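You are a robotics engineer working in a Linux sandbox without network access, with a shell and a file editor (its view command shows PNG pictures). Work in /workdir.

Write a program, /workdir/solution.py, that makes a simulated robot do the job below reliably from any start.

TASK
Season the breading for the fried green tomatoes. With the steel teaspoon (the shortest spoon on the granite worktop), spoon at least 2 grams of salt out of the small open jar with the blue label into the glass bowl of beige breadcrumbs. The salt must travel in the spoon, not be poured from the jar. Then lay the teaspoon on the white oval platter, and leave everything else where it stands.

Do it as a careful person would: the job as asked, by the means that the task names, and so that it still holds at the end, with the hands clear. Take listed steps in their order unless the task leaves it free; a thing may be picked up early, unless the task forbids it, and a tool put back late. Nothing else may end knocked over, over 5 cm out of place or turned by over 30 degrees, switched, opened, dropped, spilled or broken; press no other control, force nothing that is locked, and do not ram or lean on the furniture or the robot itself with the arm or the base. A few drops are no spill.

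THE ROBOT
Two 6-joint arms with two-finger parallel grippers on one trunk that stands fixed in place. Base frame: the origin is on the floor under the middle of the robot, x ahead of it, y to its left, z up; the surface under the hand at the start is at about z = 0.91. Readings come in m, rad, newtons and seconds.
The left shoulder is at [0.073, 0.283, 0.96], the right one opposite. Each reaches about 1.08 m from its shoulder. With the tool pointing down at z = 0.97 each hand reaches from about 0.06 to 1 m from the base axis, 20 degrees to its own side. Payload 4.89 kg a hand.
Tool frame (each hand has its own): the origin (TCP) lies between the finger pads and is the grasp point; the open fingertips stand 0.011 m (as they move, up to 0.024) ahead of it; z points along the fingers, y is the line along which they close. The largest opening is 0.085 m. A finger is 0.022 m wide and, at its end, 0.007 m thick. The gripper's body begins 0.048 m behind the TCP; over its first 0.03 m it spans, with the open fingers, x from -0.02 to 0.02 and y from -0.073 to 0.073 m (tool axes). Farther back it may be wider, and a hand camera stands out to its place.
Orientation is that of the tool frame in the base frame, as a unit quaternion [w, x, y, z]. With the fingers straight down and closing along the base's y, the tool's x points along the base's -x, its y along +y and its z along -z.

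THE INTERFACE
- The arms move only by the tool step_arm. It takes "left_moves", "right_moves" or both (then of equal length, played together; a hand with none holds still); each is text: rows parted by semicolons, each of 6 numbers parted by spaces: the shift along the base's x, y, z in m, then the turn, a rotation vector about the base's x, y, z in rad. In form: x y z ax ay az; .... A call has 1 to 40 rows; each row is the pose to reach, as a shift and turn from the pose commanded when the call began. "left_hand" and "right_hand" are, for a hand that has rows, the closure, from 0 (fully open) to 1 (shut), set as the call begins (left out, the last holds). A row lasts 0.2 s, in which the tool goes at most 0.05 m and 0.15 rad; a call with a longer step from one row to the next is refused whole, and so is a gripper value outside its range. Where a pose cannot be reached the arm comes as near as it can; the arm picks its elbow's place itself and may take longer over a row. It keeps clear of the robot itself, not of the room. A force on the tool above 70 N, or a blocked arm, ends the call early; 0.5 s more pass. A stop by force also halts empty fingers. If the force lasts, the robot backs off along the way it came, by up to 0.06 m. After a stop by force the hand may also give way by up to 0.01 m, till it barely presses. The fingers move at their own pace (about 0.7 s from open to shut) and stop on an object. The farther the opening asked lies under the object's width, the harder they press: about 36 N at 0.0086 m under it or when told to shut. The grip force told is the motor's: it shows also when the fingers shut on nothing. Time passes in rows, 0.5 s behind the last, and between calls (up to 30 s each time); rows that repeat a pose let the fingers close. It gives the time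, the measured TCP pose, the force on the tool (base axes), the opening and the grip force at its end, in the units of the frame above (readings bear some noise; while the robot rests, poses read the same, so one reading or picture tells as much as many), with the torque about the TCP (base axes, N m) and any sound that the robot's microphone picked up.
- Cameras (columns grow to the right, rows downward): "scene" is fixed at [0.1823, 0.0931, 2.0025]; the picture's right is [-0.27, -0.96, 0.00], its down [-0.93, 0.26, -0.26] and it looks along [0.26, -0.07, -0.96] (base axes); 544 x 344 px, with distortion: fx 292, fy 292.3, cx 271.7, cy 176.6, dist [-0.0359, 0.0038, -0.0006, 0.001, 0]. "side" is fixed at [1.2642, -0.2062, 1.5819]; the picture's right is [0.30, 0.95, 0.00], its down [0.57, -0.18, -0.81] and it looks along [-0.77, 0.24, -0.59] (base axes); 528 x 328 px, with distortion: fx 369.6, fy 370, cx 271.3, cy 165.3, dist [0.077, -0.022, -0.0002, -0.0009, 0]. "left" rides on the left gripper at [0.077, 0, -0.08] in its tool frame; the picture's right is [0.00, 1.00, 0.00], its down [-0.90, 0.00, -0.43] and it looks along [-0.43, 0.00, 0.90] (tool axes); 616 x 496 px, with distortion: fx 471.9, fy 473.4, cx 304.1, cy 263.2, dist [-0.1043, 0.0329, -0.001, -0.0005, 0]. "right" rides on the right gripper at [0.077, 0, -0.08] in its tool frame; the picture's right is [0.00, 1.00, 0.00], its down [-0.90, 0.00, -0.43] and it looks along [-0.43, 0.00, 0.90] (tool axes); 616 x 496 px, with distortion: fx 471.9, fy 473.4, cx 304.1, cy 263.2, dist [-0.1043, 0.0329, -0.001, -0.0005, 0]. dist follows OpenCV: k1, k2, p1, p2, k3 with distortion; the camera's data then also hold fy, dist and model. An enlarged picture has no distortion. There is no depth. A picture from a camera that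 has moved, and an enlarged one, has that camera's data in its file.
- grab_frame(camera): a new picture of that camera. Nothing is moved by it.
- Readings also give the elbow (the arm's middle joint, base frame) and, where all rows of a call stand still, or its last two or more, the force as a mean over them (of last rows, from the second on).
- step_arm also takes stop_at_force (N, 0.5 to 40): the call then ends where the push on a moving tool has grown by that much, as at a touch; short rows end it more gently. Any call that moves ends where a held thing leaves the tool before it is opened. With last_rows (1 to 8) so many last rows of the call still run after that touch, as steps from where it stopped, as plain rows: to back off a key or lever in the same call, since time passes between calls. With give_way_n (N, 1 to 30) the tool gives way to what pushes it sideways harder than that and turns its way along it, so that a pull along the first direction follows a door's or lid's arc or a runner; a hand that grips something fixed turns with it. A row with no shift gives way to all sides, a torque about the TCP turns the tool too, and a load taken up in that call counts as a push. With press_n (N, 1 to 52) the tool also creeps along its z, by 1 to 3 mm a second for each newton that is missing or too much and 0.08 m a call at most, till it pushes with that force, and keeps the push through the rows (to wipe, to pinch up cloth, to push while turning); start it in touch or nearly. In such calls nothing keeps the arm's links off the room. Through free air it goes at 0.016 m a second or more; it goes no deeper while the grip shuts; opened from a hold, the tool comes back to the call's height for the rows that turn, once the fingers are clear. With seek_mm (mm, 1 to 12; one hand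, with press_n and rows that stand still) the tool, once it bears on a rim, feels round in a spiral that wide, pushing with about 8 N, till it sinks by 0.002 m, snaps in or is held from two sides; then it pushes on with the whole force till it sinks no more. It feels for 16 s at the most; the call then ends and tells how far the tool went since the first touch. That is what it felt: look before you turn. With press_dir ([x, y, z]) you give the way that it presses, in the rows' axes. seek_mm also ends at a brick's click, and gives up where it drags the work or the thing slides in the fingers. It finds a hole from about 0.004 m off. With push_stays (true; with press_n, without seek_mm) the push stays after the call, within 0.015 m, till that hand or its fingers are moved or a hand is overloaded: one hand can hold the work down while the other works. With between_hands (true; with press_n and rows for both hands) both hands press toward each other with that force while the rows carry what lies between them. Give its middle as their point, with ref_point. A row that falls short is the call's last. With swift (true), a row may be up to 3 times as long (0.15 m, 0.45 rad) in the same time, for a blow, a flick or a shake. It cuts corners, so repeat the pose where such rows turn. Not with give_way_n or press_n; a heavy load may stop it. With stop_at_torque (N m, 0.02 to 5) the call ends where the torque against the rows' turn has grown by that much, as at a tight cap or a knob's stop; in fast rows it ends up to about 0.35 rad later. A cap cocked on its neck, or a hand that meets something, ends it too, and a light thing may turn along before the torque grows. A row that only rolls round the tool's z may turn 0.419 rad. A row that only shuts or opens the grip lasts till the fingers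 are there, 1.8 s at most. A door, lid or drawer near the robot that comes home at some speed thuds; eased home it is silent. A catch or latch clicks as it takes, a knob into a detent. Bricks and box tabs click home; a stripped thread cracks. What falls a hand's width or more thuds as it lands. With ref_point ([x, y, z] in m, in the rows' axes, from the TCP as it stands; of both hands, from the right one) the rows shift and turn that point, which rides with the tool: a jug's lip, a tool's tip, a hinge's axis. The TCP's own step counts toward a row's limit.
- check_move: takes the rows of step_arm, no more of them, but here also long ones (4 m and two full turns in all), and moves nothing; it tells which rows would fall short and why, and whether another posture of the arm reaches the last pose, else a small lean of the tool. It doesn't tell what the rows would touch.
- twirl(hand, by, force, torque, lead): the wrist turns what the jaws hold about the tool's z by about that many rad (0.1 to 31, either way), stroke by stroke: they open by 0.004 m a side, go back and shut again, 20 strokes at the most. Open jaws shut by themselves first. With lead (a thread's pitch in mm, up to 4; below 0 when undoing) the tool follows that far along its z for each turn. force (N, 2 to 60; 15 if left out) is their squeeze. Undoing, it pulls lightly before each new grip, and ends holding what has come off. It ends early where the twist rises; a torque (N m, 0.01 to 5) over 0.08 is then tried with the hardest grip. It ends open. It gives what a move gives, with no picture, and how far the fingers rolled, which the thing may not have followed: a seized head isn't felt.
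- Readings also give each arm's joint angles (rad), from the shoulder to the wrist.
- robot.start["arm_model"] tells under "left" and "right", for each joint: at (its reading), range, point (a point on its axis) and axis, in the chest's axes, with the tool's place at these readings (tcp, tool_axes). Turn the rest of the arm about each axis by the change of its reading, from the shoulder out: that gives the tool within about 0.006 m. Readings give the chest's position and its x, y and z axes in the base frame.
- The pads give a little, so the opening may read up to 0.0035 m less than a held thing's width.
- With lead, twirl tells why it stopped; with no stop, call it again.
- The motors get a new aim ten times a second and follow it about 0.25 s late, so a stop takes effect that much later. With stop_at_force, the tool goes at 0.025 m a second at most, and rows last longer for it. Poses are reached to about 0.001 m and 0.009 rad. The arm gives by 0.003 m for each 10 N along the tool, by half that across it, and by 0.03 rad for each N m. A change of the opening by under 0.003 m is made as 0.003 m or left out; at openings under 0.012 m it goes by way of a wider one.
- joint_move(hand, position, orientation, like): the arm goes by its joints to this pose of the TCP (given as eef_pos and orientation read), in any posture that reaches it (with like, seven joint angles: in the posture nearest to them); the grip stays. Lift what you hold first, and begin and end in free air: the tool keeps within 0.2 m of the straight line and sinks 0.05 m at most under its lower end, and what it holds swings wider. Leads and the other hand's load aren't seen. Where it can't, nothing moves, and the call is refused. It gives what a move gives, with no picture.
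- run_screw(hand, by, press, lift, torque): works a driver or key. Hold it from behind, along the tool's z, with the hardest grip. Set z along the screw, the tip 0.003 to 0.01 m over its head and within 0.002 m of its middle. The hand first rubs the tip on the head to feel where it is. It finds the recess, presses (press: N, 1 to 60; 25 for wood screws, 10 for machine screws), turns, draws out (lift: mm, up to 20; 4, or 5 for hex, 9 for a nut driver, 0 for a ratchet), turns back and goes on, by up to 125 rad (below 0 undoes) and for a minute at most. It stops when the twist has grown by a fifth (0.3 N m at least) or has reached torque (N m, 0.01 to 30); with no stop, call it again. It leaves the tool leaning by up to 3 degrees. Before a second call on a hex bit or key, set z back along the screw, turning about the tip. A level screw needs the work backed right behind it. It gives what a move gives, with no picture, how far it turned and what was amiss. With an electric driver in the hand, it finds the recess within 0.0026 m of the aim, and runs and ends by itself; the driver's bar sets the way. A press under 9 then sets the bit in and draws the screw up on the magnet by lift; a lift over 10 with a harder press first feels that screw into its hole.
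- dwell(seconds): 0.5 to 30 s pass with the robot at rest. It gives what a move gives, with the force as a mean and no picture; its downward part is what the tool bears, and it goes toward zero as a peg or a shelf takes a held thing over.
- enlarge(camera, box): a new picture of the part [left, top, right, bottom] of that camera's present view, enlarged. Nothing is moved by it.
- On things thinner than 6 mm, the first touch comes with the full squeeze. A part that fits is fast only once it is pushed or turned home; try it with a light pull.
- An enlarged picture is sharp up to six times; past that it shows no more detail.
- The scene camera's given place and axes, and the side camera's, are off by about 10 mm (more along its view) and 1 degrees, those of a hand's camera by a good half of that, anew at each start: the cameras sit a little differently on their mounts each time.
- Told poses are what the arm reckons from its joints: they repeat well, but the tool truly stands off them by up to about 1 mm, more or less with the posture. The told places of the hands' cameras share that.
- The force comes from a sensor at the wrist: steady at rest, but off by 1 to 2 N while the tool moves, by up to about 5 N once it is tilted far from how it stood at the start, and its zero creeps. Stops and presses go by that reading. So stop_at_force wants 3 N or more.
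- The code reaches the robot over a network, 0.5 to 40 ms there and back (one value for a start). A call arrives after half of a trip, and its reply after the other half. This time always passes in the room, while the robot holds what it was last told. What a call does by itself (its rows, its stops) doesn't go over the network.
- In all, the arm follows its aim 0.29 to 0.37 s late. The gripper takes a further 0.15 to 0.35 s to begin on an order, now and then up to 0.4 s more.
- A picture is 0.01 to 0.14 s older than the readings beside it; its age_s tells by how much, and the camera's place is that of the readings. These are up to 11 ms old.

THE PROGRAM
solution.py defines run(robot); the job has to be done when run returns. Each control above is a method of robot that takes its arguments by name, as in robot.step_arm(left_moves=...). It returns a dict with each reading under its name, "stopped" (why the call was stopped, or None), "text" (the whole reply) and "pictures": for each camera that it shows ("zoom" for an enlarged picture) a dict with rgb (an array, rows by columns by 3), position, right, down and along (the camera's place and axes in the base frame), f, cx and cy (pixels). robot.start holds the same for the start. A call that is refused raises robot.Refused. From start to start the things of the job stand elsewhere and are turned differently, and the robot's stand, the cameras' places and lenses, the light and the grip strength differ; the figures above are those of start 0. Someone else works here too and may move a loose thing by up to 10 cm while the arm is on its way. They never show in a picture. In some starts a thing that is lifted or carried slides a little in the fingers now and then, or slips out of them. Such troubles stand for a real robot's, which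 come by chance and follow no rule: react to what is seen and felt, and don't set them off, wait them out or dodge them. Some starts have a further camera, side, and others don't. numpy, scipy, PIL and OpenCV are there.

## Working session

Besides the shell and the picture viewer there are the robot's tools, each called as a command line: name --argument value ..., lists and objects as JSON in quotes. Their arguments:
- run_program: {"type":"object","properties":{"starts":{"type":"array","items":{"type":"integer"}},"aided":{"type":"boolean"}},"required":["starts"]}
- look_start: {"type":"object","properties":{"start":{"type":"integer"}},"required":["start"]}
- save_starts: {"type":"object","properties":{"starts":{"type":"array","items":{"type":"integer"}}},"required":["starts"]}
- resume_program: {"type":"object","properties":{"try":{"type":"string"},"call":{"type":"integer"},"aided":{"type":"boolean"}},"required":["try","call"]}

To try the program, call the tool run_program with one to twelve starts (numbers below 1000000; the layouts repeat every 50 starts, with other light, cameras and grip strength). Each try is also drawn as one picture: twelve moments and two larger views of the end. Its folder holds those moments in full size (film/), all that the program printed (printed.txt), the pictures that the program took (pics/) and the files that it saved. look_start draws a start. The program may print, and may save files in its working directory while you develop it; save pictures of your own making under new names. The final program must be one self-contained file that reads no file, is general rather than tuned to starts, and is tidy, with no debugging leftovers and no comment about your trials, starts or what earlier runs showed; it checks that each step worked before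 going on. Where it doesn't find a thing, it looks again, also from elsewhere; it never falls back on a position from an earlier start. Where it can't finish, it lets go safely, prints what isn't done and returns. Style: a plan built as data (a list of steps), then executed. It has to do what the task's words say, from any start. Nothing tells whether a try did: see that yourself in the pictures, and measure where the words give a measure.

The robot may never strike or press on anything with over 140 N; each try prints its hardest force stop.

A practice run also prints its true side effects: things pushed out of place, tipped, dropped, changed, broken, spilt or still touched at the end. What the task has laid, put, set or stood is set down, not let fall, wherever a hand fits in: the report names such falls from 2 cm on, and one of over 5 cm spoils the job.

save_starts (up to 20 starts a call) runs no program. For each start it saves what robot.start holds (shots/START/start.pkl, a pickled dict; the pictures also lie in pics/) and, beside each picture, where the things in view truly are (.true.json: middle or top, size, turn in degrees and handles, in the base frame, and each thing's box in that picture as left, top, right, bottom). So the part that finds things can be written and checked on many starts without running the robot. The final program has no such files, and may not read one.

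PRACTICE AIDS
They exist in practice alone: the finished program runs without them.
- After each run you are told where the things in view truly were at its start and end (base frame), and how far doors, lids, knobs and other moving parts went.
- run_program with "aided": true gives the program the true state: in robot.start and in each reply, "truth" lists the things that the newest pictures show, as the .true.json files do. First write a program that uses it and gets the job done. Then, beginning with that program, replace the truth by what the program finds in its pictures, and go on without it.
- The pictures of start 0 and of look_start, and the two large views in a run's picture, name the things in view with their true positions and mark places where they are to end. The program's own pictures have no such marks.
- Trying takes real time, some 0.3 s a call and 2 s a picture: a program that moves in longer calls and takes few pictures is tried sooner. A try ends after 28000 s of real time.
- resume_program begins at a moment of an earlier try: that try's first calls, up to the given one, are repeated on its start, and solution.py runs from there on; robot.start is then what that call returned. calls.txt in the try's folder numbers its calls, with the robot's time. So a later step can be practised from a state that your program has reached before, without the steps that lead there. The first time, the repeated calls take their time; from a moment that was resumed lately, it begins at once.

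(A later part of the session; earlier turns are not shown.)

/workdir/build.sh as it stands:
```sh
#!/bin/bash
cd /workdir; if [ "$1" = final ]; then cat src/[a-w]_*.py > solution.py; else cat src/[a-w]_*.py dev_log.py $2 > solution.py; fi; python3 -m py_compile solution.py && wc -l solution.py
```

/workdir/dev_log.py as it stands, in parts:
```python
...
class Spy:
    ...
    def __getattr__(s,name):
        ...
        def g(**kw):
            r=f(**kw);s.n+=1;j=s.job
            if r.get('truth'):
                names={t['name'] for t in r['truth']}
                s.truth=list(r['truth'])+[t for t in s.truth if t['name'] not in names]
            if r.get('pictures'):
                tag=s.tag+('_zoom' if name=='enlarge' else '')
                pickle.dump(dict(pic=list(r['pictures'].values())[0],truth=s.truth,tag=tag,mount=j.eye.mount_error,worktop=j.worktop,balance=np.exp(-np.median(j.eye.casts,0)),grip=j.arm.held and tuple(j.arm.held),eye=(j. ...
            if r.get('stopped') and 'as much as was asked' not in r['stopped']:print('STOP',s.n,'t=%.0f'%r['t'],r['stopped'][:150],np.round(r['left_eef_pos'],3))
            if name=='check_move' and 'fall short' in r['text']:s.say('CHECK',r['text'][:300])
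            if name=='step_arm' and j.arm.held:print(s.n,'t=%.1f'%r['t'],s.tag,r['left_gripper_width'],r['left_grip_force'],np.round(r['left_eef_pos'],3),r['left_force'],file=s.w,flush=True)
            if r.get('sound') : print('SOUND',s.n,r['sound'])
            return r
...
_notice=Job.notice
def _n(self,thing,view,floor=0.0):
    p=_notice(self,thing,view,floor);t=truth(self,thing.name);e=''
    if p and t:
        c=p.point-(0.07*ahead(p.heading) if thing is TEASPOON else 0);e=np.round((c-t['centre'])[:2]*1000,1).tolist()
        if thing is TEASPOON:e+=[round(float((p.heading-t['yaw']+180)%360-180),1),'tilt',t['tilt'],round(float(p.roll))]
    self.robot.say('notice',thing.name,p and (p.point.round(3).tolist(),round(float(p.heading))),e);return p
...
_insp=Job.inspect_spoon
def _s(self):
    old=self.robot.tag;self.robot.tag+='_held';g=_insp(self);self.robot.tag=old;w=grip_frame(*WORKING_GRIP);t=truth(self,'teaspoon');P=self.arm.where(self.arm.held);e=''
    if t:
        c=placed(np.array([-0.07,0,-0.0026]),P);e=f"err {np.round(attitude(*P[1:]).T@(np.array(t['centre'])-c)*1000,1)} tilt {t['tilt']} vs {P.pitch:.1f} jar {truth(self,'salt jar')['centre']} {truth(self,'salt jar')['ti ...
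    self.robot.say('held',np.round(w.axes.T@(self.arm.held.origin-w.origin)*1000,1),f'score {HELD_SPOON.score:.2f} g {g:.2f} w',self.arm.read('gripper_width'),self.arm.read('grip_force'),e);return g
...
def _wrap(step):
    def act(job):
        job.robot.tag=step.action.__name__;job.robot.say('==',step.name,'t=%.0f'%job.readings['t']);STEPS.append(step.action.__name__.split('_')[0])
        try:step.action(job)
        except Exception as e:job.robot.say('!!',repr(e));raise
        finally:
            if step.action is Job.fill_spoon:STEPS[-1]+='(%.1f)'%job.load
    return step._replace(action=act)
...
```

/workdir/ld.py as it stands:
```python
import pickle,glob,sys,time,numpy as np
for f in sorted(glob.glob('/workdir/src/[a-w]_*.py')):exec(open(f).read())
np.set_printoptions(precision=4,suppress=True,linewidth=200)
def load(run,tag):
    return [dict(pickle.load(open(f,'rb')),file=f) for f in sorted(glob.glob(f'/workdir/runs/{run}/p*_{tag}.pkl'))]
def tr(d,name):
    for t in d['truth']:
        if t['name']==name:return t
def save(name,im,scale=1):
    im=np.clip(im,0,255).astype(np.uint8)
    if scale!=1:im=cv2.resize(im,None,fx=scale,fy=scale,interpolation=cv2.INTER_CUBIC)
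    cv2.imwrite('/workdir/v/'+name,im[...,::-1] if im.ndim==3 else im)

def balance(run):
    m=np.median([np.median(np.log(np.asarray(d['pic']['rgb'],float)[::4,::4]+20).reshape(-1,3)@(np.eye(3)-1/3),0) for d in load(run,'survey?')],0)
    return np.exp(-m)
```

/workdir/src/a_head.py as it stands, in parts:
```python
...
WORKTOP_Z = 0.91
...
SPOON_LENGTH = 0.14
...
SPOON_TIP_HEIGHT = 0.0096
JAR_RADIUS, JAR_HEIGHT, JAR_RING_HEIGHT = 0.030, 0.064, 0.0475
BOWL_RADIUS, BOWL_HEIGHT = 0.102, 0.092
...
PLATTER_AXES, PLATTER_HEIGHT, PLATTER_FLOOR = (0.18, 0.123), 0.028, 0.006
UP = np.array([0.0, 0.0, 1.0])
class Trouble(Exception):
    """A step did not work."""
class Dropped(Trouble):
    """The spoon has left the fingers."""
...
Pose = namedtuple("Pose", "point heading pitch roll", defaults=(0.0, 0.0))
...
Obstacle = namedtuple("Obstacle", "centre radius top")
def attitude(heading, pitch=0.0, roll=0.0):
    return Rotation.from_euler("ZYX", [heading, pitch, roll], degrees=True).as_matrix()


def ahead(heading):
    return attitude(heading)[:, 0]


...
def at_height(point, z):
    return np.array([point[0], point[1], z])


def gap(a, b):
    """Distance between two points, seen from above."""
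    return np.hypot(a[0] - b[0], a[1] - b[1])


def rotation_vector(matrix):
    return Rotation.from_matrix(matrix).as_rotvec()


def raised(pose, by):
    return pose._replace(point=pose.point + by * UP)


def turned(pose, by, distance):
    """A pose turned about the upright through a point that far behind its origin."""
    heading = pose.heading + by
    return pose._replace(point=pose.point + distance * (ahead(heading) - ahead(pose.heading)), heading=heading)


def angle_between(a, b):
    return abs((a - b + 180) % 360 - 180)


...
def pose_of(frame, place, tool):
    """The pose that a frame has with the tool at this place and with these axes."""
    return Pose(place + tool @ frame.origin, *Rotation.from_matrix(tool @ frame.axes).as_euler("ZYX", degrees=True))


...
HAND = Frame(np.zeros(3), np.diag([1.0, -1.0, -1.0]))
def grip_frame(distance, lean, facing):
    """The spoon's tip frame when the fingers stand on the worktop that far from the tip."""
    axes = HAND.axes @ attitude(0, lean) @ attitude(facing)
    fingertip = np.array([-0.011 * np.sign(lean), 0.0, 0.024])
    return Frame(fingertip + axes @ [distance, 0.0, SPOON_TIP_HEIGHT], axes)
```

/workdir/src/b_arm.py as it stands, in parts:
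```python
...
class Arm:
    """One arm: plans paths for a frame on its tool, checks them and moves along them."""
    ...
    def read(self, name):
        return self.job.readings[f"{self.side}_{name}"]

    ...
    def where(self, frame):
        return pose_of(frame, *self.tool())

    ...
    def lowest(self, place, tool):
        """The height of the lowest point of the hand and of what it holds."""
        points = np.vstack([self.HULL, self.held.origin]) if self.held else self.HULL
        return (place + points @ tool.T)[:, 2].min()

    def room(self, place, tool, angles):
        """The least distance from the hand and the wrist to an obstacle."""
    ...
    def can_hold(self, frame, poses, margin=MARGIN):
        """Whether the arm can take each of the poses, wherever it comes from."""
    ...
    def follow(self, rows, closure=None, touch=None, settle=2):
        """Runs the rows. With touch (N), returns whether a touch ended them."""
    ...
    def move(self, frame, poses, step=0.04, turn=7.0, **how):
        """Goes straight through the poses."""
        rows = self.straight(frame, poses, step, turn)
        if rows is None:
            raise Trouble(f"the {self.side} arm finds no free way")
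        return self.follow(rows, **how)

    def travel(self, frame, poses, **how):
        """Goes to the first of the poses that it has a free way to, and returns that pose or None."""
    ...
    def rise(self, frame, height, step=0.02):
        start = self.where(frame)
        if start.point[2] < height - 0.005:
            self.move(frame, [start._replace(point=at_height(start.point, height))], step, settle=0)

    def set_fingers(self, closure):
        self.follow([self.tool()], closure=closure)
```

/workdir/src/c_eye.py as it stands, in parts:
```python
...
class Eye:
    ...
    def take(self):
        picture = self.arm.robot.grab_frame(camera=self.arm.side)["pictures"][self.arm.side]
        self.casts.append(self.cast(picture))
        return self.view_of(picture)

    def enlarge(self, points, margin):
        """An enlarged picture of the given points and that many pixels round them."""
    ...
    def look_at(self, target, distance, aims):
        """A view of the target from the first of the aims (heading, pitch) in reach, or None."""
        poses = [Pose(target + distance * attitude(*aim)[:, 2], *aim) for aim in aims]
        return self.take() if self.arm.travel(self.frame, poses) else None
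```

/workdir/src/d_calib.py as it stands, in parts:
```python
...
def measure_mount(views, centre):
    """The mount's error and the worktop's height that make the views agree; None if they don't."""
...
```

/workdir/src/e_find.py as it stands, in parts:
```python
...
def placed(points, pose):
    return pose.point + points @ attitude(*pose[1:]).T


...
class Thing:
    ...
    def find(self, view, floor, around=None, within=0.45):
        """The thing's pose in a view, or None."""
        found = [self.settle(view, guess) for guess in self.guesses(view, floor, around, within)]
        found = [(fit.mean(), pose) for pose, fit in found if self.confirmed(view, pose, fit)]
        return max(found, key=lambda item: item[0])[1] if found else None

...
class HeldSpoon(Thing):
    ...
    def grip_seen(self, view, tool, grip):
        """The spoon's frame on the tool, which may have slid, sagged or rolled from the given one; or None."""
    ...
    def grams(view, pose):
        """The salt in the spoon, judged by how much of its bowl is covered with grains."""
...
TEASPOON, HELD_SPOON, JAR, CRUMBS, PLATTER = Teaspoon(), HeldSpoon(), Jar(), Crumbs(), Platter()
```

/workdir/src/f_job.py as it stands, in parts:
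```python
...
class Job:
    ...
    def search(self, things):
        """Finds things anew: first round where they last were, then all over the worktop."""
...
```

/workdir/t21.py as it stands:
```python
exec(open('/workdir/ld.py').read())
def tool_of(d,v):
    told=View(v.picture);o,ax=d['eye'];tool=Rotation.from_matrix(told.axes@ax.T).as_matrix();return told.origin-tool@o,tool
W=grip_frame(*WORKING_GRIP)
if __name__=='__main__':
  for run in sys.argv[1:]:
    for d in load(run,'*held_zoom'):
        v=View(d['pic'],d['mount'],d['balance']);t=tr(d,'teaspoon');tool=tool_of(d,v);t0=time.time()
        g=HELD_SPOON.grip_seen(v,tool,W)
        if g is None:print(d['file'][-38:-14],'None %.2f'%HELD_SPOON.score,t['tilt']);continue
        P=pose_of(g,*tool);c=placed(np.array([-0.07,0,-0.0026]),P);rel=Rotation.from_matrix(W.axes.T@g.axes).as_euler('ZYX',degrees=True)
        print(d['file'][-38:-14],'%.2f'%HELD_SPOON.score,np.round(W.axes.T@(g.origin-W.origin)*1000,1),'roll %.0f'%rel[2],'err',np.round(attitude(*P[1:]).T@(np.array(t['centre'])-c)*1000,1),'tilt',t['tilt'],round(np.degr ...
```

```bash
cd /workdir && sed -n 28,125p src/f_job.py
```

```text
# Its way over the middle of the crumbs: over the worktop (mm), heading past the arm's own, pitch, roll.
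OVER_BOWL = (130, 32, -8, 0)
TIPPING = [(95, 42, 20, -20), (70, 62, 65, -70)]


class Job:
    """What is known of the scene and of the work done, and the actions that the plan calls."""

    def __init__(self, robot):
        self.robot, self.readings = robot, robot.start
        self.worktop = WORKTOP_Z
        self.arm, self.idle_arm = Arm(self, "left"), Arm(self, "right")
        self.eye = self.arm.eye
        self.seen = {}              # each thing's pose when it was last seen
        self.resting_place = None   # where the spoon lay when it was taken
        self.grip_is_good = self.dipping = self.tilted = False
        self.parked = self.calibrated = self.laid = False
        self.load = self.added = 0.0
        self.strokes = 0

    # -------------------------------------------------------------- state

    def obstacles(self):
        sizes = {CRUMBS: (BOWL_RADIUS, BOWL_HEIGHT)}
        if not self.dipping:
            sizes[JAR] = (JAR_RADIUS, JAR_HEIGHT)
        return [Obstacle(self.seen[thing].point, radius, self.worktop + height)
                for thing, (radius, height) in sizes.items() if thing in self.seen]

    def check_grip(self):
        left = "left the tool" in (self.readings["stopped"] or "") or self.arm.read("gripper_width") < 0.0012
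        if self.arm.held and left:
            self.seen[TEASPOON] = self.arm.where(self.arm.held)
            self.arm.held, self.load, self.tilted = None, 0.0, True
            raise Dropped("the teaspoon slipped out of the fingers")

    @property
    def seasoned(self):
        return self.added >= AIMED_GRAMS

    # -------------------------------------------------------------- looking

    def get_clear(self):
        """Goes straight up till hand and spoon are above jar and bowl."""
        place, tool = self.arm.tool()
        self.arm.rise(HAND, place[2] + self.worktop + CLEAR - 0.02 - self.arm.lowest(place, tool))
        self.dipping = False

    def look_down(self, spot, distance=0.44):
        """A view of a spot from above, with the least turn of the wrist; None if out of reach."""
        self.get_clear()
        target = at_height(spot, self.worktop)
        now, outward = self.arm.where(self.eye.frame).heading, self.arm.outward(target)
        headings = sorted(outward + np.arange(60, 301, 30), key=lambda heading: angle_between(heading, now))
        pitches = (0,) if self.load else (0, -15, 15)
        return self.eye.look_at(target, distance, [(heading, pitch) for pitch in pitches for heading in headings])

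    def notice(self, thing, view, floor=0.0):
        """Looks for a thing in the present view and keeps its pose."""
        pose = thing.find(view, self.worktop + floor) if view else None
        if pose and thing is TEASPOON and view.origin[2] > self.worktop + 0.3:
            closer = self.eye.enlarge(placed(thing.outline, pose), 30)
            pose = thing.find(closer, self.worktop + floor, pose.point, 0.17)
        if pose:
            self.seen[thing] = pose
        return pose

    def search(self, things):
        """Finds things anew: first round where they last were, then all over the worktop."""
        last = [self.seen[thing].point for thing in things if thing in self.seen]
        spots = last + sorted(LOOKOUTS, key=lambda spot: gap(spot, last[0])) if last else LOOKOUTS
        for distance, spot in product((0.44, 0.32), spots):
            view = self.look_down(spot, distance)
            things = [thing for thing in things if not self.notice(thing, view)]
            if not things:
                return
        raise Trouble("could not find the " + " and the ".join(thing.name for thing in things))

    def hover(self, thing, pose_over, tolerance, step=0.04):
        """Brings the spoon over a thing till a fresh look finds the thing where it was expected."""
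        for _ in range(5):
            expected, pose = self.seen[thing], pose_over(self.seen[thing])
            if gap(self.arm.where(self.arm.held).point, pose.point) > 0.012:
                self.get_clear()
                self.carry_to(pose._replace(point=at_height(pose.point, max(pose.point[2], self.worktop + CLEAR))))
            self.arm.move(self.arm.held, [pose], step)
            if not self.notice(thing, self.eye.take()):
                self.search([thing])
            elif gap(self.seen[thing].point, expected.point) < tolerance:
                return self.seen[thing]
        raise Trouble(f"the {thing.name} does not stay where it is seen")

    def inspect_spoon(self):
        """Measures how the spoon sits in the fingers, and returns the grams of salt on it."""
        view = self.eye.enlarge(placed(HELD_SPOON.outline, self.arm.where(self.arm.held)), 45)
        tool, wanted = self.eye.tool_of(view), grip_frame(*WORKING_GRIP)
        grip = HELD_SPOON.grip_seen(view, tool, wanted) if self.arm.read("gripper_width") > ON_EDGE else None
        if grip is None:
```

```bash
cd /workdir && python3 t21.py 023_start11 023_start8 017_start4 023_start9 | python3 -c "
import sys,re
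for l in sys.stdin:
    m=re.search(r'\[\s*(\S+)',l)
    if m and float(m.group(1))<-5:print(l[:125].rstrip())"
```

```text
start11/p091_empty_spoon 0.69 [-25.5   0.1 -34.5] roll 0 err [-1.  -0.7 -2.1] tilt 9 11 g 3.75 0.3s
start11/p096_empty_spoon 0.61 [-28.5   0.3 -33.7] roll 1 err [-0.5 -0.2 -1.6] tilt 14 13 g 0.57 0.3s
_start8/p071_empty_spoon 0.92 [-12.9   0.2 -12.4] roll 1 err [-1.  -1.3  1.3] tilt 8 7 g 0.17 0.3s
_start4/p088_empty_spoon 0.92 [-14.3   0.5 -10.2] roll 2 err [-0.5 -0.6  1.7] tilt 5 5 g 0.46 0.4s
_start4/p093_empty_spoon 0.87 [-28.8   0.3 -13.3] roll 1 err [-0.5 -0.3  3.9] tilt 6 9 g 0.21 0.3s
3_start9/p112_fill_spoon 0.87 [-12.5  -0.1 -20. ] roll 1 err [-0.3  0.4 -1.5] tilt 7 8 g 0.97 0.3s
```

```bash
cd /workdir && cat > src/f_job.py <<'E'
# ------------------------------------------------------------------ the job

WANTED_GRAMS, AIMED_GRAMS = 2.0, 3.3    # the second allows for a misjudged spoonful
HALF_OPEN, SHUT = 0.7, 1.0
ON_EDGE = 0.0038                        # a smaller opening means that the spoon has rolled on its side
TOUCH = 4.0                             # N
CLEAR = 0.125                           # height at which hand and spoon pass over jar and bowl

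Grip = namedtuple("Grip", "distance lean facing", defaults=(0, 0))
# Leaning back, the hand can tip the spoon steeply into the jar, and the camera sees into its bowl.
WORKING_GRIP = Grip(0.092, 30)
TURNING_GRIPS = [Grip(0.092), Grip(0.092, 0, 180), Grip(0.092, 15), Grip(0.092, -15), Grip(0.07), Grip(0.07, 0, 180)]
PRESSING_GRIPS = [Grip(0.115, 30), Grip(0.12), Grip(0.12, 0, 180), Grip(0.115, -15)]

# The hand that is not needed waits here.
PARKED = Pose(np.array([0.24, -0.42, 1.61]), 180, 38, 36)
# Spots that are looked at in turn; together they cover the worktop within reach.
LOOKOUTS = [(0.36, 0.22), (0.76, 0.14), (0.38, -0.14), (0.62, -0.08), (0.36, -0.34), (0.42, 0.48), (0.72, 0.42),
            (0.42, 0.04)]

# The way of the spoon's tip through the jar: ahead of its axis (mm), over the worktop (mm), pitch.
INTO_JAR = [(15, 84, 10), (12, 56, 40), (-2, 44, 70), (-6, 28, 80)]
THROUGH_SALT = [(-5, 6.5, 78), (8, 6.5, 65), (22.5, 6.5, 54), (22.5, 20, 45), (22.5, 30, 37.5), (22.5, 40, 28.5),
                (22.5, 50, 18.5), (22.5, 60, 9), (20, 84, -8)]
# A stroke leaves a hollow, so one after another takes these headings past the arm's own.
SCOOPING_TURNS = (105, 165, 75)
# With the tip here, the camera sees spoon and jar side by side.
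BESIDE_JAR = np.array([0.04, 0.058, CLEAR])
# The tip's way over the middle of the crumbs: over the worktop (mm), heading past the arm's own, pitch, roll.
OVER_BOWL = (130, 32, -8, 0)
TIPPING = [(95, 42, 20, -20), (70, 62, 65, -70)]


class Job:
    """What is known of the scene and of the work done, and the actions that the plan calls."""

    def __init__(self, robot):
        self.robot, self.readings = robot, robot.start
        self.worktop = WORKTOP_Z
        self.arm, self.idle_arm = Arm(self, "left"), Arm(self, "right")
        self.eye = self.arm.eye
        self.seen = {}              # each thing's pose when it was last seen
        self.resting_place = None   # a free place for the spoon, where the working grip has reached it
        self.parked = self.calibrated = self.laid = False
        self.unsettled = self.grip_is_good = self.dipping = self.loaded = False
        self.strokes, self.added = 0, 0.0

    # -------------------------------------------------------------- state

    @property
    def held(self):
        return self.arm.held

    @property
    def spoon_waits(self):
        return self.calibrated and not (self.held or self.laid)

    @property
    def seasoned(self):
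        return self.added >= AIMED_GRAMS

    def obstacles(self):
        sizes = {CRUMBS: (BOWL_RADIUS, BOWL_HEIGHT)}
        if not self.dipping:
            sizes[JAR] = (JAR_RADIUS, JAR_HEIGHT)
        return [Obstacle(self.seen[thing].point, radius, self.worktop + height)
                for thing, (radius, height) in sizes.items() if thing in self.seen]

    def from_platter(self, spoon):
        """How far out each point of the spoon lies, where the platter's middle is 0 and its rim 1."""
        platter = self.seen[PLATTER]
        points = (placed(TEASPOON.outline, spoon) - platter.point) @ attitude(platter.heading)
        return np.linalg.norm(points[:, :2] / PLATTER_AXES, axis=1)

    def from_jar(self, spoon):
        return min(gap(point, self.seen[JAR].point) for point in placed(TEASPOON.outline, spoon)) - JAR_RADIUS

    def has_room(self, spoon):
        return self.from_jar(spoon) > 0.008 and self.from_platter(spoon).min() > 1.05

    def check_grip(self):
        left = "left the tool" in (self.readings["stopped"] or "") or self.arm.read("gripper_width") < 0.0012
        if self.held and left:
            self.release(self.arm.where(self.held))
            raise Dropped("the teaspoon slipped out of the fingers")

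    def release(self, pose):
        self.seen[TEASPOON], self.arm.held, self.loaded, self.unsettled = pose, None, False, True

    # -------------------------------------------------------------- looking

    def get_clear(self):
        """Goes straight up till hand and spoon are above jar and bowl."""
        place, tool = self.arm.tool()
        self.arm.rise(HAND, place[2] + self.worktop + CLEAR - 0.025 - self.arm.lowest(place, tool))
        self.dipping = False

    def look_down(self, spot, distance=0.44):
        """A view of a spot from above, with the least turn of the wrist; None if out of reach."""
        self.get_clear()
        target = at_height(spot, self.worktop)
        now, outward = self.arm.where(self.eye.frame).heading, self.arm.outward(target)
        headings = sorted(outward + np.arange(60, 301, 30), key=lambda heading: angle_between(heading, now))
        pitches = (0,) if self.loaded else (0, -15, 15)
        return self.eye.look_at(target, distance, [(heading, pitch) for pitch in pitches for heading in headings])

    def notice(self, thing, view):
        """Looks for a thing in the present view and keeps its pose."""
        floor = self.worktop
        if thing is TEASPOON and self.calibrated and self.from_platter(self.seen[thing]).mean() < 1:
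            floor += PLATTER_FLOOR
        pose = thing.find(view, floor) if view else None
        if pose and thing is TEASPOON and view.origin[2] > floor + 0.3:
            pose = thing.find(self.eye.enlarge(placed(thing.outline, pose), 30), floor, pose.point, 0.17)
        if pose:
            self.seen[thing] = pose
        return pose

    def search(self, things):
        """Finds things anew: first round where they last were, then all over the worktop."""
        last = [self.seen[thing].point for thing in things if thing in self.seen]
        spots = last + sorted(LOOKOUTS, key=lambda spot: gap(spot, last[0])) if last else LOOKOUTS
        for distance, spot in product((0.44, 0.32), spots):
            view = self.look_down(spot, distance)
            things = [thing for thing in things if not self.notice(thing, view)]
            if not things:
                return
        raise Trouble("could not find the " + " and the ".join(thing.name for thing in things))

    def hover(self, thing, pose_over, tolerance):
        """Brings the spoon over a thing till a fresh look finds the thing where it was expected."""
        for _ in range(5):
            expected, pose = self.seen[thing], pose_over(self.seen[thing])
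            self.carry_to(pose)
            if not self.notice(thing, self.eye.take()):
                self.search([thing])
            elif gap(self.seen[thing].point, expected.point) < tolerance:
                return pose
        raise Trouble(f"the {thing.name} does not stay where it is seen")

    def inspect_spoon(self):
        """Measures how the spoon sits in the fingers, and returns the grams of salt on it."""
        view = self.eye.enlarge(placed(HELD_SPOON.outline, self.arm.where(self.held)), 45)
        tool, wanted = self.eye.tool_of(view), grip_frame(*WORKING_GRIP)
        grip = HELD_SPOON.grip_seen(view, tool, wanted) if self.arm.read("gripper_width") > ON_EDGE else None
        if grip is None:
            self.grip_is_good = False
            return 0.0
        self.arm.held = grip
        slide, _, sag = wanted.axes.T @ (grip.origin - wanted.origin)
        roll = np.degrees(rotation_vector(wanted.axes.T @ grip.axes)[0])
        self.grip_is_good = -0.005 < slide < 0.01 and -0.016 < sag < 0.008 and abs(roll) < 10
        return HELD_SPOON.grams(view, pose_of(grip, *tool))

    # -------------------------------------------------------------- handling the spoon

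    def can_take(self, spoon, grip, margin=Arm.MARGIN):
        spoon = spoon._replace(roll=0.0)
        return self.arm.can_hold(grip_frame(*grip), [spoon, raised(spoon, CLEAR)], margin)

    def come_down(self, grip):
        """Brings the half-open fingers just over the spoon's handle, looking on the way; returns its pose."""
        frame, spoon = grip_frame(*grip), self.seen[TEASPOON]._replace(roll=0.0)
        # An upright hand has to stand nearer to the spoon's bowl to see all of it.
        watching = grip_frame(*grip._replace(distance=min(grip.distance, 0.055 + grip.lean / 800)))
        self.get_clear()
        if not any(self.arm.travel(f, [raised(spoon, CLEAR)], closure=HALF_OPEN) for f in (watching, frame)):
            raise Trouble("no free way to the teaspoon")
        for heights in [(0.03,), (0.012,)] if grip is WORKING_GRIP else [(CLEAR, 0.012)]:
            expected, view = spoon, self.eye.take()
            self.notice(JAR, view)
            if not self.notice(TEASPOON, view):
                self.unsettled = True
                raise Trouble("the teaspoon is not to be seen where it was")
            spoon = self.seen[TEASPOON]._replace(roll=0.0)
            if gap(spoon.point, expected.point) > 0.012 or angle_between(spoon.heading, expected.heading) > 8:
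                raise Trouble("the teaspoon has moved")
            self.arm.move(frame, [raised(spoon, height) for height in heights], step=0.02)
        return spoon

    def touch_down(self, frame, pose, depth=0.012):
        if not self.arm.move(frame, [raised(pose, -depth)], step=0.001, touch=TOUCH):
            raise Trouble("felt nothing under the hand")

    def pinch(self, grip):
        """Shuts the fingers on the spoon's handle, just off what it lies on."""
        frame, spoon = grip_frame(*grip), self.come_down(grip)
        self.touch_down(frame, spoon)
        self.arm.move(frame, [raised(self.arm.where(frame), 0.001)])
        self.arm.set_fingers(SHUT)
        if not 0.0015 < self.arm.read("gripper_width") < 0.011:
            self.arm.set_fingers(HALF_OPEN)
            self.unsettled = True
            raise Trouble("the fingers missed the teaspoon's handle")
        self.arm.held, self.grip_is_good = frame, False

    def carry_to(self, pose):
        self.get_clear()
        if self.loaded:
            self.arm.move(self.held, [pose], step=0.025, turn=6)
        elif not self.arm.travel(self.held, [pose]):
            raise Trouble("no free way for the teaspoon")

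    def first_in_reach(self, places, height):
        """The first place that the spoon can be lowered to; tip first, if it has sagged too far to lie level."""
        for pitch, place in product((0, 8, 16, 24), places):
            pose = place._replace(pitch=pitch)
            if self.arm.can_hold(self.held, [pose, raised(pose, height)]):
                return pose
        raise Trouble("no place for the teaspoon is in reach")

    def set_down(self, pose):
        """Lowers the spoon from above the pose till it lies, and lets go."""
        self.arm.move(self.held, [raised(pose, 0.016)], step=0.02)
        self.touch_down(self.held, pose, depth=0.02 + 0.0016 * pose.pitch)
        self.release(pose._replace(pitch=0.0))
        self.arm.set_fingers(HALF_OPEN)
        self.get_clear()

    def in_jar(self, jar, heading, stations):
        return [Pose(jar.point + ahead(heading) * out / 1000 + UP * height / 1000, heading, pitch)
                for out, height, pitch in stations]

    def in_bowl(self, bowl, stations):
        outward = self.arm.outward(bowl.point)
        poses = [Pose(bowl.point + UP * height / 1000, outward + turn, pitch, roll)
                 for height, turn, pitch, roll in stations]
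        return [pose._replace(point=pose.point + attitude(*pose[1:]) @ [0.012, 0, 0]) for pose in poses]

    # -------------------------------------------------------------- the plan's actions

    def park_idle_arm(self):
        for arm in (self.idle_arm, self.arm):
            arm.rise(HAND, self.worktop + 0.32, step=0.04)
        if not self.idle_arm.travel(HAND, [PARKED]):
            raise Trouble("no free way for the idle arm")
        self.parked = True

    def survey(self):
        self.search([thing for thing in (TEASPOON, JAR, CRUMBS, PLATTER) if thing not in self.seen])

    def calibrate(self):
        spoon, jar = self.seen[TEASPOON].point, self.seen[JAR].point
        views = []
        for spot in (at_height(spoon + share * (jar - spoon), self.worktop) for share in (0.3, 0.6)):
            outward = self.arm.outward(spot)
            for turn, pitch, distance in ((105, 0, 0.42), (60, 10, 0.25), (130, -10, 0.3), (210, 25, 0.25)):
                aims = [(outward + turn + more, pitch + lean) for more in (0, -30, 30) for lean in (0, 10, -10)]
                views.append(self.eye.look_at(spot, distance, aims))
            views = [view for view in views if view]
            measured = measure_mount(views, spot) if len(views) > 2 else None
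            if measured:
                self.eye.mount_error, self.worktop = measured
                self.calibrated = True
                for thing in (TEASPOON, JAR):
                    self.seen[thing] = thing.find(views[0], self.worktop) or self.seen[thing]
                return
        raise Trouble("the camera's views of the worktop do not agree")

    def settle_spoon(self):
        """Finds the spoon anew. If it rests on one side of its bowl, a touch on the handle rights it."""
        self.search([TEASPOON])
        spoon = self.seen[TEASPOON]
        grip = next((grip for grip in PRESSING_GRIPS if self.can_take(spoon, grip)), None)
        if grip and abs(spoon.roll) > 10 and not self.seasoned:
            frame, spoon = grip_frame(*grip), self.come_down(grip)
            self.arm.set_fingers(SHUT)
            self.touch_down(frame, spoon)
            self.arm.move(frame, [raised(spoon, 0.012)], step=0.003)
        self.unsettled = False

    def turn_spoon(self):
        """Lays the spoon another way round where the working grip is out of reach or room."""
        spoon = self.seen[TEASPOON]._replace(roll=0.0)
        for by, grip in product((40, -40, 180, 160, -160, 140, -140, 120, -120, 90, -90, 60, -60), TURNING_GRIPS):
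            goal = turned(spoon, by, SPOON_LENGTH / 2)
            nearby = [turned(goal, more, SPOON_LENGTH / 2) for more in (-6, 6)]
            if (self.has_room(goal) and self.can_take(spoon, grip) and self.can_take(goal, grip)
                    and all(self.can_take(pose, WORKING_GRIP, margin=0.012) for pose in nearby)):
                break
        else:
            raise Trouble("there is no room to take the teaspoon")
        self.pinch(grip)
        self.carry_to(raised(goal, CLEAR))
        self.set_down(goal)

    def take_spoon(self):
        self.pinch(WORKING_GRIP)
        self.resting_place = self.resting_place or self.seen[TEASPOON]._replace(roll=0.0)
        self.get_clear()
        self.inspect_spoon()

    def put_spoon_back(self):
        place = self.resting_place or self.seen[TEASPOON]._replace(roll=0.0)
        shifts = [(0, 0, 0), (0, -0.05, 0), (0.05, 0, 0), (0, 0.05, 0), (0, -0.1, 0)]
        places = [place._replace(point=place.point + shift) for shift in shifts]
        pose = self.first_in_reach([place for place in places if self.has_room(place)] or places, CLEAR)
        self.carry_to(raised(pose, CLEAR))
        self.set_down(pose)

    def fill_spoon(self):
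        def beside(jar):
            for turn in sorted(range(60, 211, 15), key=lambda turn: abs(turn - SCOOPING_TURNS[self.strokes % 3])):
                heading = self.arm.outward(jar.point) + turn
                poses = [Pose(jar.point + attitude(heading) @ BESIDE_JAR, heading)]
                if self.arm.can_hold(self.held, poses + self.in_jar(jar, heading, INTO_JAR + THROUGH_SALT), -0.01):
                    return poses[0]
            raise Trouble("the jar is out of reach")

        pose = self.hover(JAR, beside, 0.01)
        self.inspect_spoon()
        if not self.grip_is_good:
            raise Trouble("the teaspoon has shifted in the fingers")
        self.dipping, self.strokes = True, self.strokes + 1
        self.arm.move(self.held, self.in_jar(self.seen[JAR], pose.heading, INTO_JAR), step=0.016, settle=0)
        self.arm.move(self.held, self.in_jar(self.seen[JAR], pose.heading, THROUGH_SALT), step=0.005, turn=4, settle=0)
        self.loaded = True
        self.arm.move(self.held, [pose._replace(pitch=THROUGH_SALT[-1][2])], step=0.02)
        self.dipping = False
        self.inspect_spoon()

    def empty_spoon(self):
        self.hover(CRUMBS, lambda bowl: self.in_bowl(bowl, [OVER_BOWL])[0], 0.015)
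        before = self.inspect_spoon()
        poses = self.in_bowl(self.seen[CRUMBS], TIPPING + TIPPING[:1] + [OVER_BOWL])
        self.arm.move(self.held, poses[:2], step=0.02, turn=6, settle=3)
        self.loaded, self.added = False, self.added + before
        self.arm.move(self.held, poses[2:])
        self.added -= min(before, self.inspect_spoon())

    def lay_spoon(self):
        def place_on(platter):
            rest = platter.point + UP * (PLATTER_FLOOR + SPOON_TIP_HEIGHT)
            places = [Pose(rest + shift * ahead(platter.heading) + SPOON_LENGTH / 2 * ahead(heading), heading)
                      for heading in platter.heading + np.array([0, 180, 30, 210, -30, 150, 60, 240, -60, 120])
                      for shift in (0, 0.03, -0.03)]
            return self.first_in_reach(places, 0.24)

        self.hover(PLATTER, lambda platter: raised(place_on(platter), 0.24), 0.015)
        self.inspect_spoon()
        self.set_down(place_on(self.seen[PLATTER]))
        self.search([PLATTER, TEASPOON])
        self.unsettled, self.laid = False, self.from_platter(self.seen[TEASPOON]).max() < 0.9

    def let_go(self):
        """Leaves things safe: the spoon laid down, the hand up."""
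        for action in (self.put_spoon_back, self.get_clear) if self.held else (self.get_clear,):
            try:
                action()
            except (Trouble, self.robot.Refused) as trouble:
                print(f"Could not {action.__name__.replace('_', ' ')}: {trouble}.")


# ------------------------------------------------------------------ the plan

# The first step that is due and has tries left is done next, so a slip or a thin spoonful leads back by itself.
Step = namedtuple("Step", "name action due tries")

PLAN = [
    Step("park the idle arm", Job.park_idle_arm, lambda job: not job.parked, 2),
    Step("find the things", Job.survey, lambda job: len(job.seen) < 4, 2),
    Step("measure the camera's mount", Job.calibrate, lambda job: len(job.seen) == 4 and not job.calibrated, 2),
    Step("find and right the teaspoon", Job.settle_spoon, lambda job: job.spoon_waits and job.unsettled, 30),
    Step("turn the teaspoon within reach", Job.turn_spoon,
         lambda job: job.spoon_waits and not job.can_take(job.seen[TEASPOON], WORKING_GRIP), 10),
    Step("take the teaspoon", Job.take_spoon, lambda job: job.spoon_waits, 24),
    Step("empty the teaspoon over the breadcrumbs", Job.empty_spoon, lambda job: job.loaded, 12),
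    Step("put the teaspoon down for a new grip", Job.put_spoon_back,
         lambda job: job.held and not (job.grip_is_good or job.seasoned), 10),
    Step("fill the teaspoon with salt", Job.fill_spoon, lambda job: job.held and not job.seasoned, 14),
    Step("lay the teaspoon on the platter", Job.lay_spoon, lambda job: job.held, 5),
]


def run(robot):
    job = Job(robot)
    tries = {step: step.tries for step in PLAN}
    while step := next((step for step in PLAN if tries[step] and step.due(job)), None):
        tries[step] -= 1
        try:
            step.action(job)
        except (Trouble, robot.Refused) as trouble:
            print(f"While trying to {step.name}: {trouble}.")
    job.let_go()
    print(f"About {job.added:.1f} g of salt went into the breadcrumbs.")
    if job.added < WANTED_GRAMS:
        print(f"Not done: that is less than {WANTED_GRAMS:.0f} g.")
    print("The teaspoon lies on the platter." if job.laid else "Not done: the teaspoon is not on the platter.")


E
python3 - <<'E'
def sub(p,a,b):
    s=open(p).read();assert s.count(a)==1,(p,a,s.count(a));open(p,'w').write(s.replace(a,b))
p='/workdir/dev_log.py'
sub(p,"def _n(self,thing,view,floor=0.0):\n    p=_notice(self,thing,view,floor)","def _n(self,thing,view):\n    p=_notice(self,thing,view)")
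sub(p,"STEPS[-1]+='(%.1f)'%job.load","STEPS[-1]+='(%.1f)'%getattr(job,'lastg',0)")
sub(p,"g=_insp(self);","g=self.lastg=_insp(self);")
sub(p,"print('STOP',s.n,'t=%.0f'%r['t'],r['stopped'][:150],np.round(r['left_eef_pos'],3))","print('STOP',s.n,r['stopped'][:150] if 'left the tool' not in r['stopped'] else '',np.round(r['left_eef_pos'],2))")
E
cat > exp_count.py <<'E'
def spread(job):
    k=job.strokes-1;jar=job.seen[JAR];spot=np.array([0.40+0.045*k,-0.30,job.worktop]);h=job.arm.outward(spot)+85
    job.hover(CRUMBS, lambda bowl: job.in_bowl(bowl, [OVER_BOWL])[0], 0.015);job.robot.tag='bowl%d'%k;g=job.inspect_spoon()
    def shoot(tag):
        job.robot.tag=tag+str(k);job.carry_to(Pose(spot+UP*0.125+ahead(h)*0.06+ahead(h+90)*0.075,h,-8));job.arm.follow([job.arm.tool()])
        job.robot.enlarge(camera='left',box=[370,20,616,220]);job.robot.enlarge(camera='left',box=[370,180,616,380]);job.eye.take()
    shoot('before')
    job.arm.move(job.held,[Pose(spot+UP*0.045-ahead(h)*0.05,h,10)],0.02,5)
    job.arm.move(job.held,[Pose(spot+UP*0.03+ahead(h)*0.07,h,70)],0.04,7,settle=4)
    job.loaded=False;shoot('after');print('est',round(g,2))
    if k==3:job.added=9;job.laid=True;job.arm.held=None
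PLAN[:]=[_wrap(s._replace(action=spread,tries=4)) if 'empty' in s.name else s for s in PLAN]
SCOOPING_TURNS=(105,165,165)
E
./build.sh dev exp_count.py
```

```text
1230 solution.py
```

run_program --starts '[13]' --aided true

```text
start 13: the program ran to its end; ended at 150 s after 95 calls; force stops 0; side effects: spilled 4 ml or g; teaspoon is still touched; something was spilt; picture: runs/024_start13/film.png
truly, at the start (base frame, m): teaspoon middle [0.298, -0.11, 0.917], turned 166.0 degrees; salt jar middle [0.461, -0.049, 0.942], turned -34.0 degrees; crumb bowl middle [0.821, 0.134, 0.956], turned -90.0 degrees; serving platter middle [0.289, 0.223, 0.924], turned 87.0 degrees; salt jar cap middle [0.57, -0.2, 0.918], turned -90.0 degrees; green tomato slice middle [0.544, 0.353, 0.92], turned -121.0 degrees; green tomato slice middle [0.554, 0.274, 0.92], turned -168.0 degrees; green tomato slice middle [0.543, 0.194, 0.92], turned 145.0 degrees; baking tray middle [0.591, 0.224, 0.922], turned -92.0 degrees; paper towel middle [0.591, 0.223, 0.914], its own corners [[0.484, 0.402, 0.915], [0.474, 0.05, 0.914], [0.698, 0.044, 0.914], [0.708, 0.396, 0.914]], 100% lying open; glass lid middle [0.82, -0.237, 1.093], turned -109.0 degrees; green tomato slice middle [0.653, 0.343, 0.92], turned 51.0 degrees; green tomato slice middle [0.663, 0.257, 0.92], turned 4.0 degrees; green tomato slice middle [0.55, 0.109, 0.92], turned 98.0 degrees; electric skillet middle [0.818, -0.231, 0.992], turned -90.0 degrees; green tomato slice middle [0.666, 0.185, 0.921], turned -43.0 degrees
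truly, at the end (base frame, m): teaspoon middle [0.441, -0.284, 1.005], turned 21.0 degrees; salt jar middle [0.461, -0.048, 0.942], turned -33.0 degrees; crumb bowl middle [0.821, 0.134, 0.956], turned -90.0 degrees; serving platter middle [0.289, 0.223, 0.924], turned 87.0 degrees; salt jar cap middle [0.57, -0.2, 0.918], turned -90.0 degrees; bamboo board middle [0.795, -0.244, 0.919], turned -90.0 degrees; electric skillet middle [0.818, -0.231, 0.992], turned -90.0 degrees; glass lid middle [0.82, -0.237, 1.093], turned -109.0 degrees; heat dial middle [0.806, -0.436, 1.003], turned to 40.0 degrees (shut 0.0, open 220.0); heat control middle [0.815, -0.404, 0.98], turned -90.0 degrees; green tomato slice middle [0.55, 0.109, 0.92], turned 98.0 degrees; tongs lock ring middle [0.673, -0.624, 0.929], slid to -0.0 (shut 0.0, open 0.013)
truly, parts that move: heat dial turns from 0 (shut) to 220 (open) degrees: 40 at the start, 40 to 40 on the way, 40 at the end; tongs lock ring slides from 0 (shut) to 13 (open) mm: -0 at the start, -0 to -0 on the way, -0 at the end
While trying to empty the teaspoon over the breadcrumbs: the left arm finds no free way.
While trying to fill the teaspoon with salt: the left arm finds no free way.
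While trying to fill the teaspoon with salt: the left arm finds no free way.
While trying to fill the teaspoon with salt: the left arm finds no free way.
While trying to fill the teaspoon with salt: the left arm finds no free way.
While trying to fill the teaspoon with salt: the left arm finds no free way.
While trying to fill the teaspoon with salt: the left arm finds no free way.
While trying to fill the teaspoon with salt: the left arm finds no free way.
While trying to fill the teaspoon with salt: the left arm finds no free way.
While trying to fill the teaspoon with salt: the left arm finds no free way.
While trying to fill the teaspoon with salt: the left arm finds no free way.
While trying to fill the teaspoon with salt: the left arm finds no free way.
While trying to fill the teaspoon with salt: the left arm finds no free way.
While trying to fill the teaspoon with salt: the left arm finds no free way.
While trying to lay the teaspoon on the platter: the left arm finds no free way.
While trying to lay the teaspoon on the platter: the left arm finds no free way.
While trying to lay the teaspoon on the platter: the left arm finds no free way.
While trying to lay the teaspoon on the platter: the left arm finds no free way.
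While trying to lay the teaspoon on the platter: the left arm finds no free way.
Could not put spoon back: the left arm finds no free way.
Could not get clear: the left arm finds no free way.
About 0.0 g of salt went into the breadcrumbs.
Not done: that is less than 2 g.
Not done: the teaspoon is not on the platter.
take fill(3.6) spread fill(3.6) fill(3.6) fill(3.6) fill(3.6) fill(3.6) fill(3.6) fill(3.6) fill(3.6) fill(3.6) fill(3.6) fill(3.6) fill(3.6) fill(3.6) lay lay lay lay lay
```

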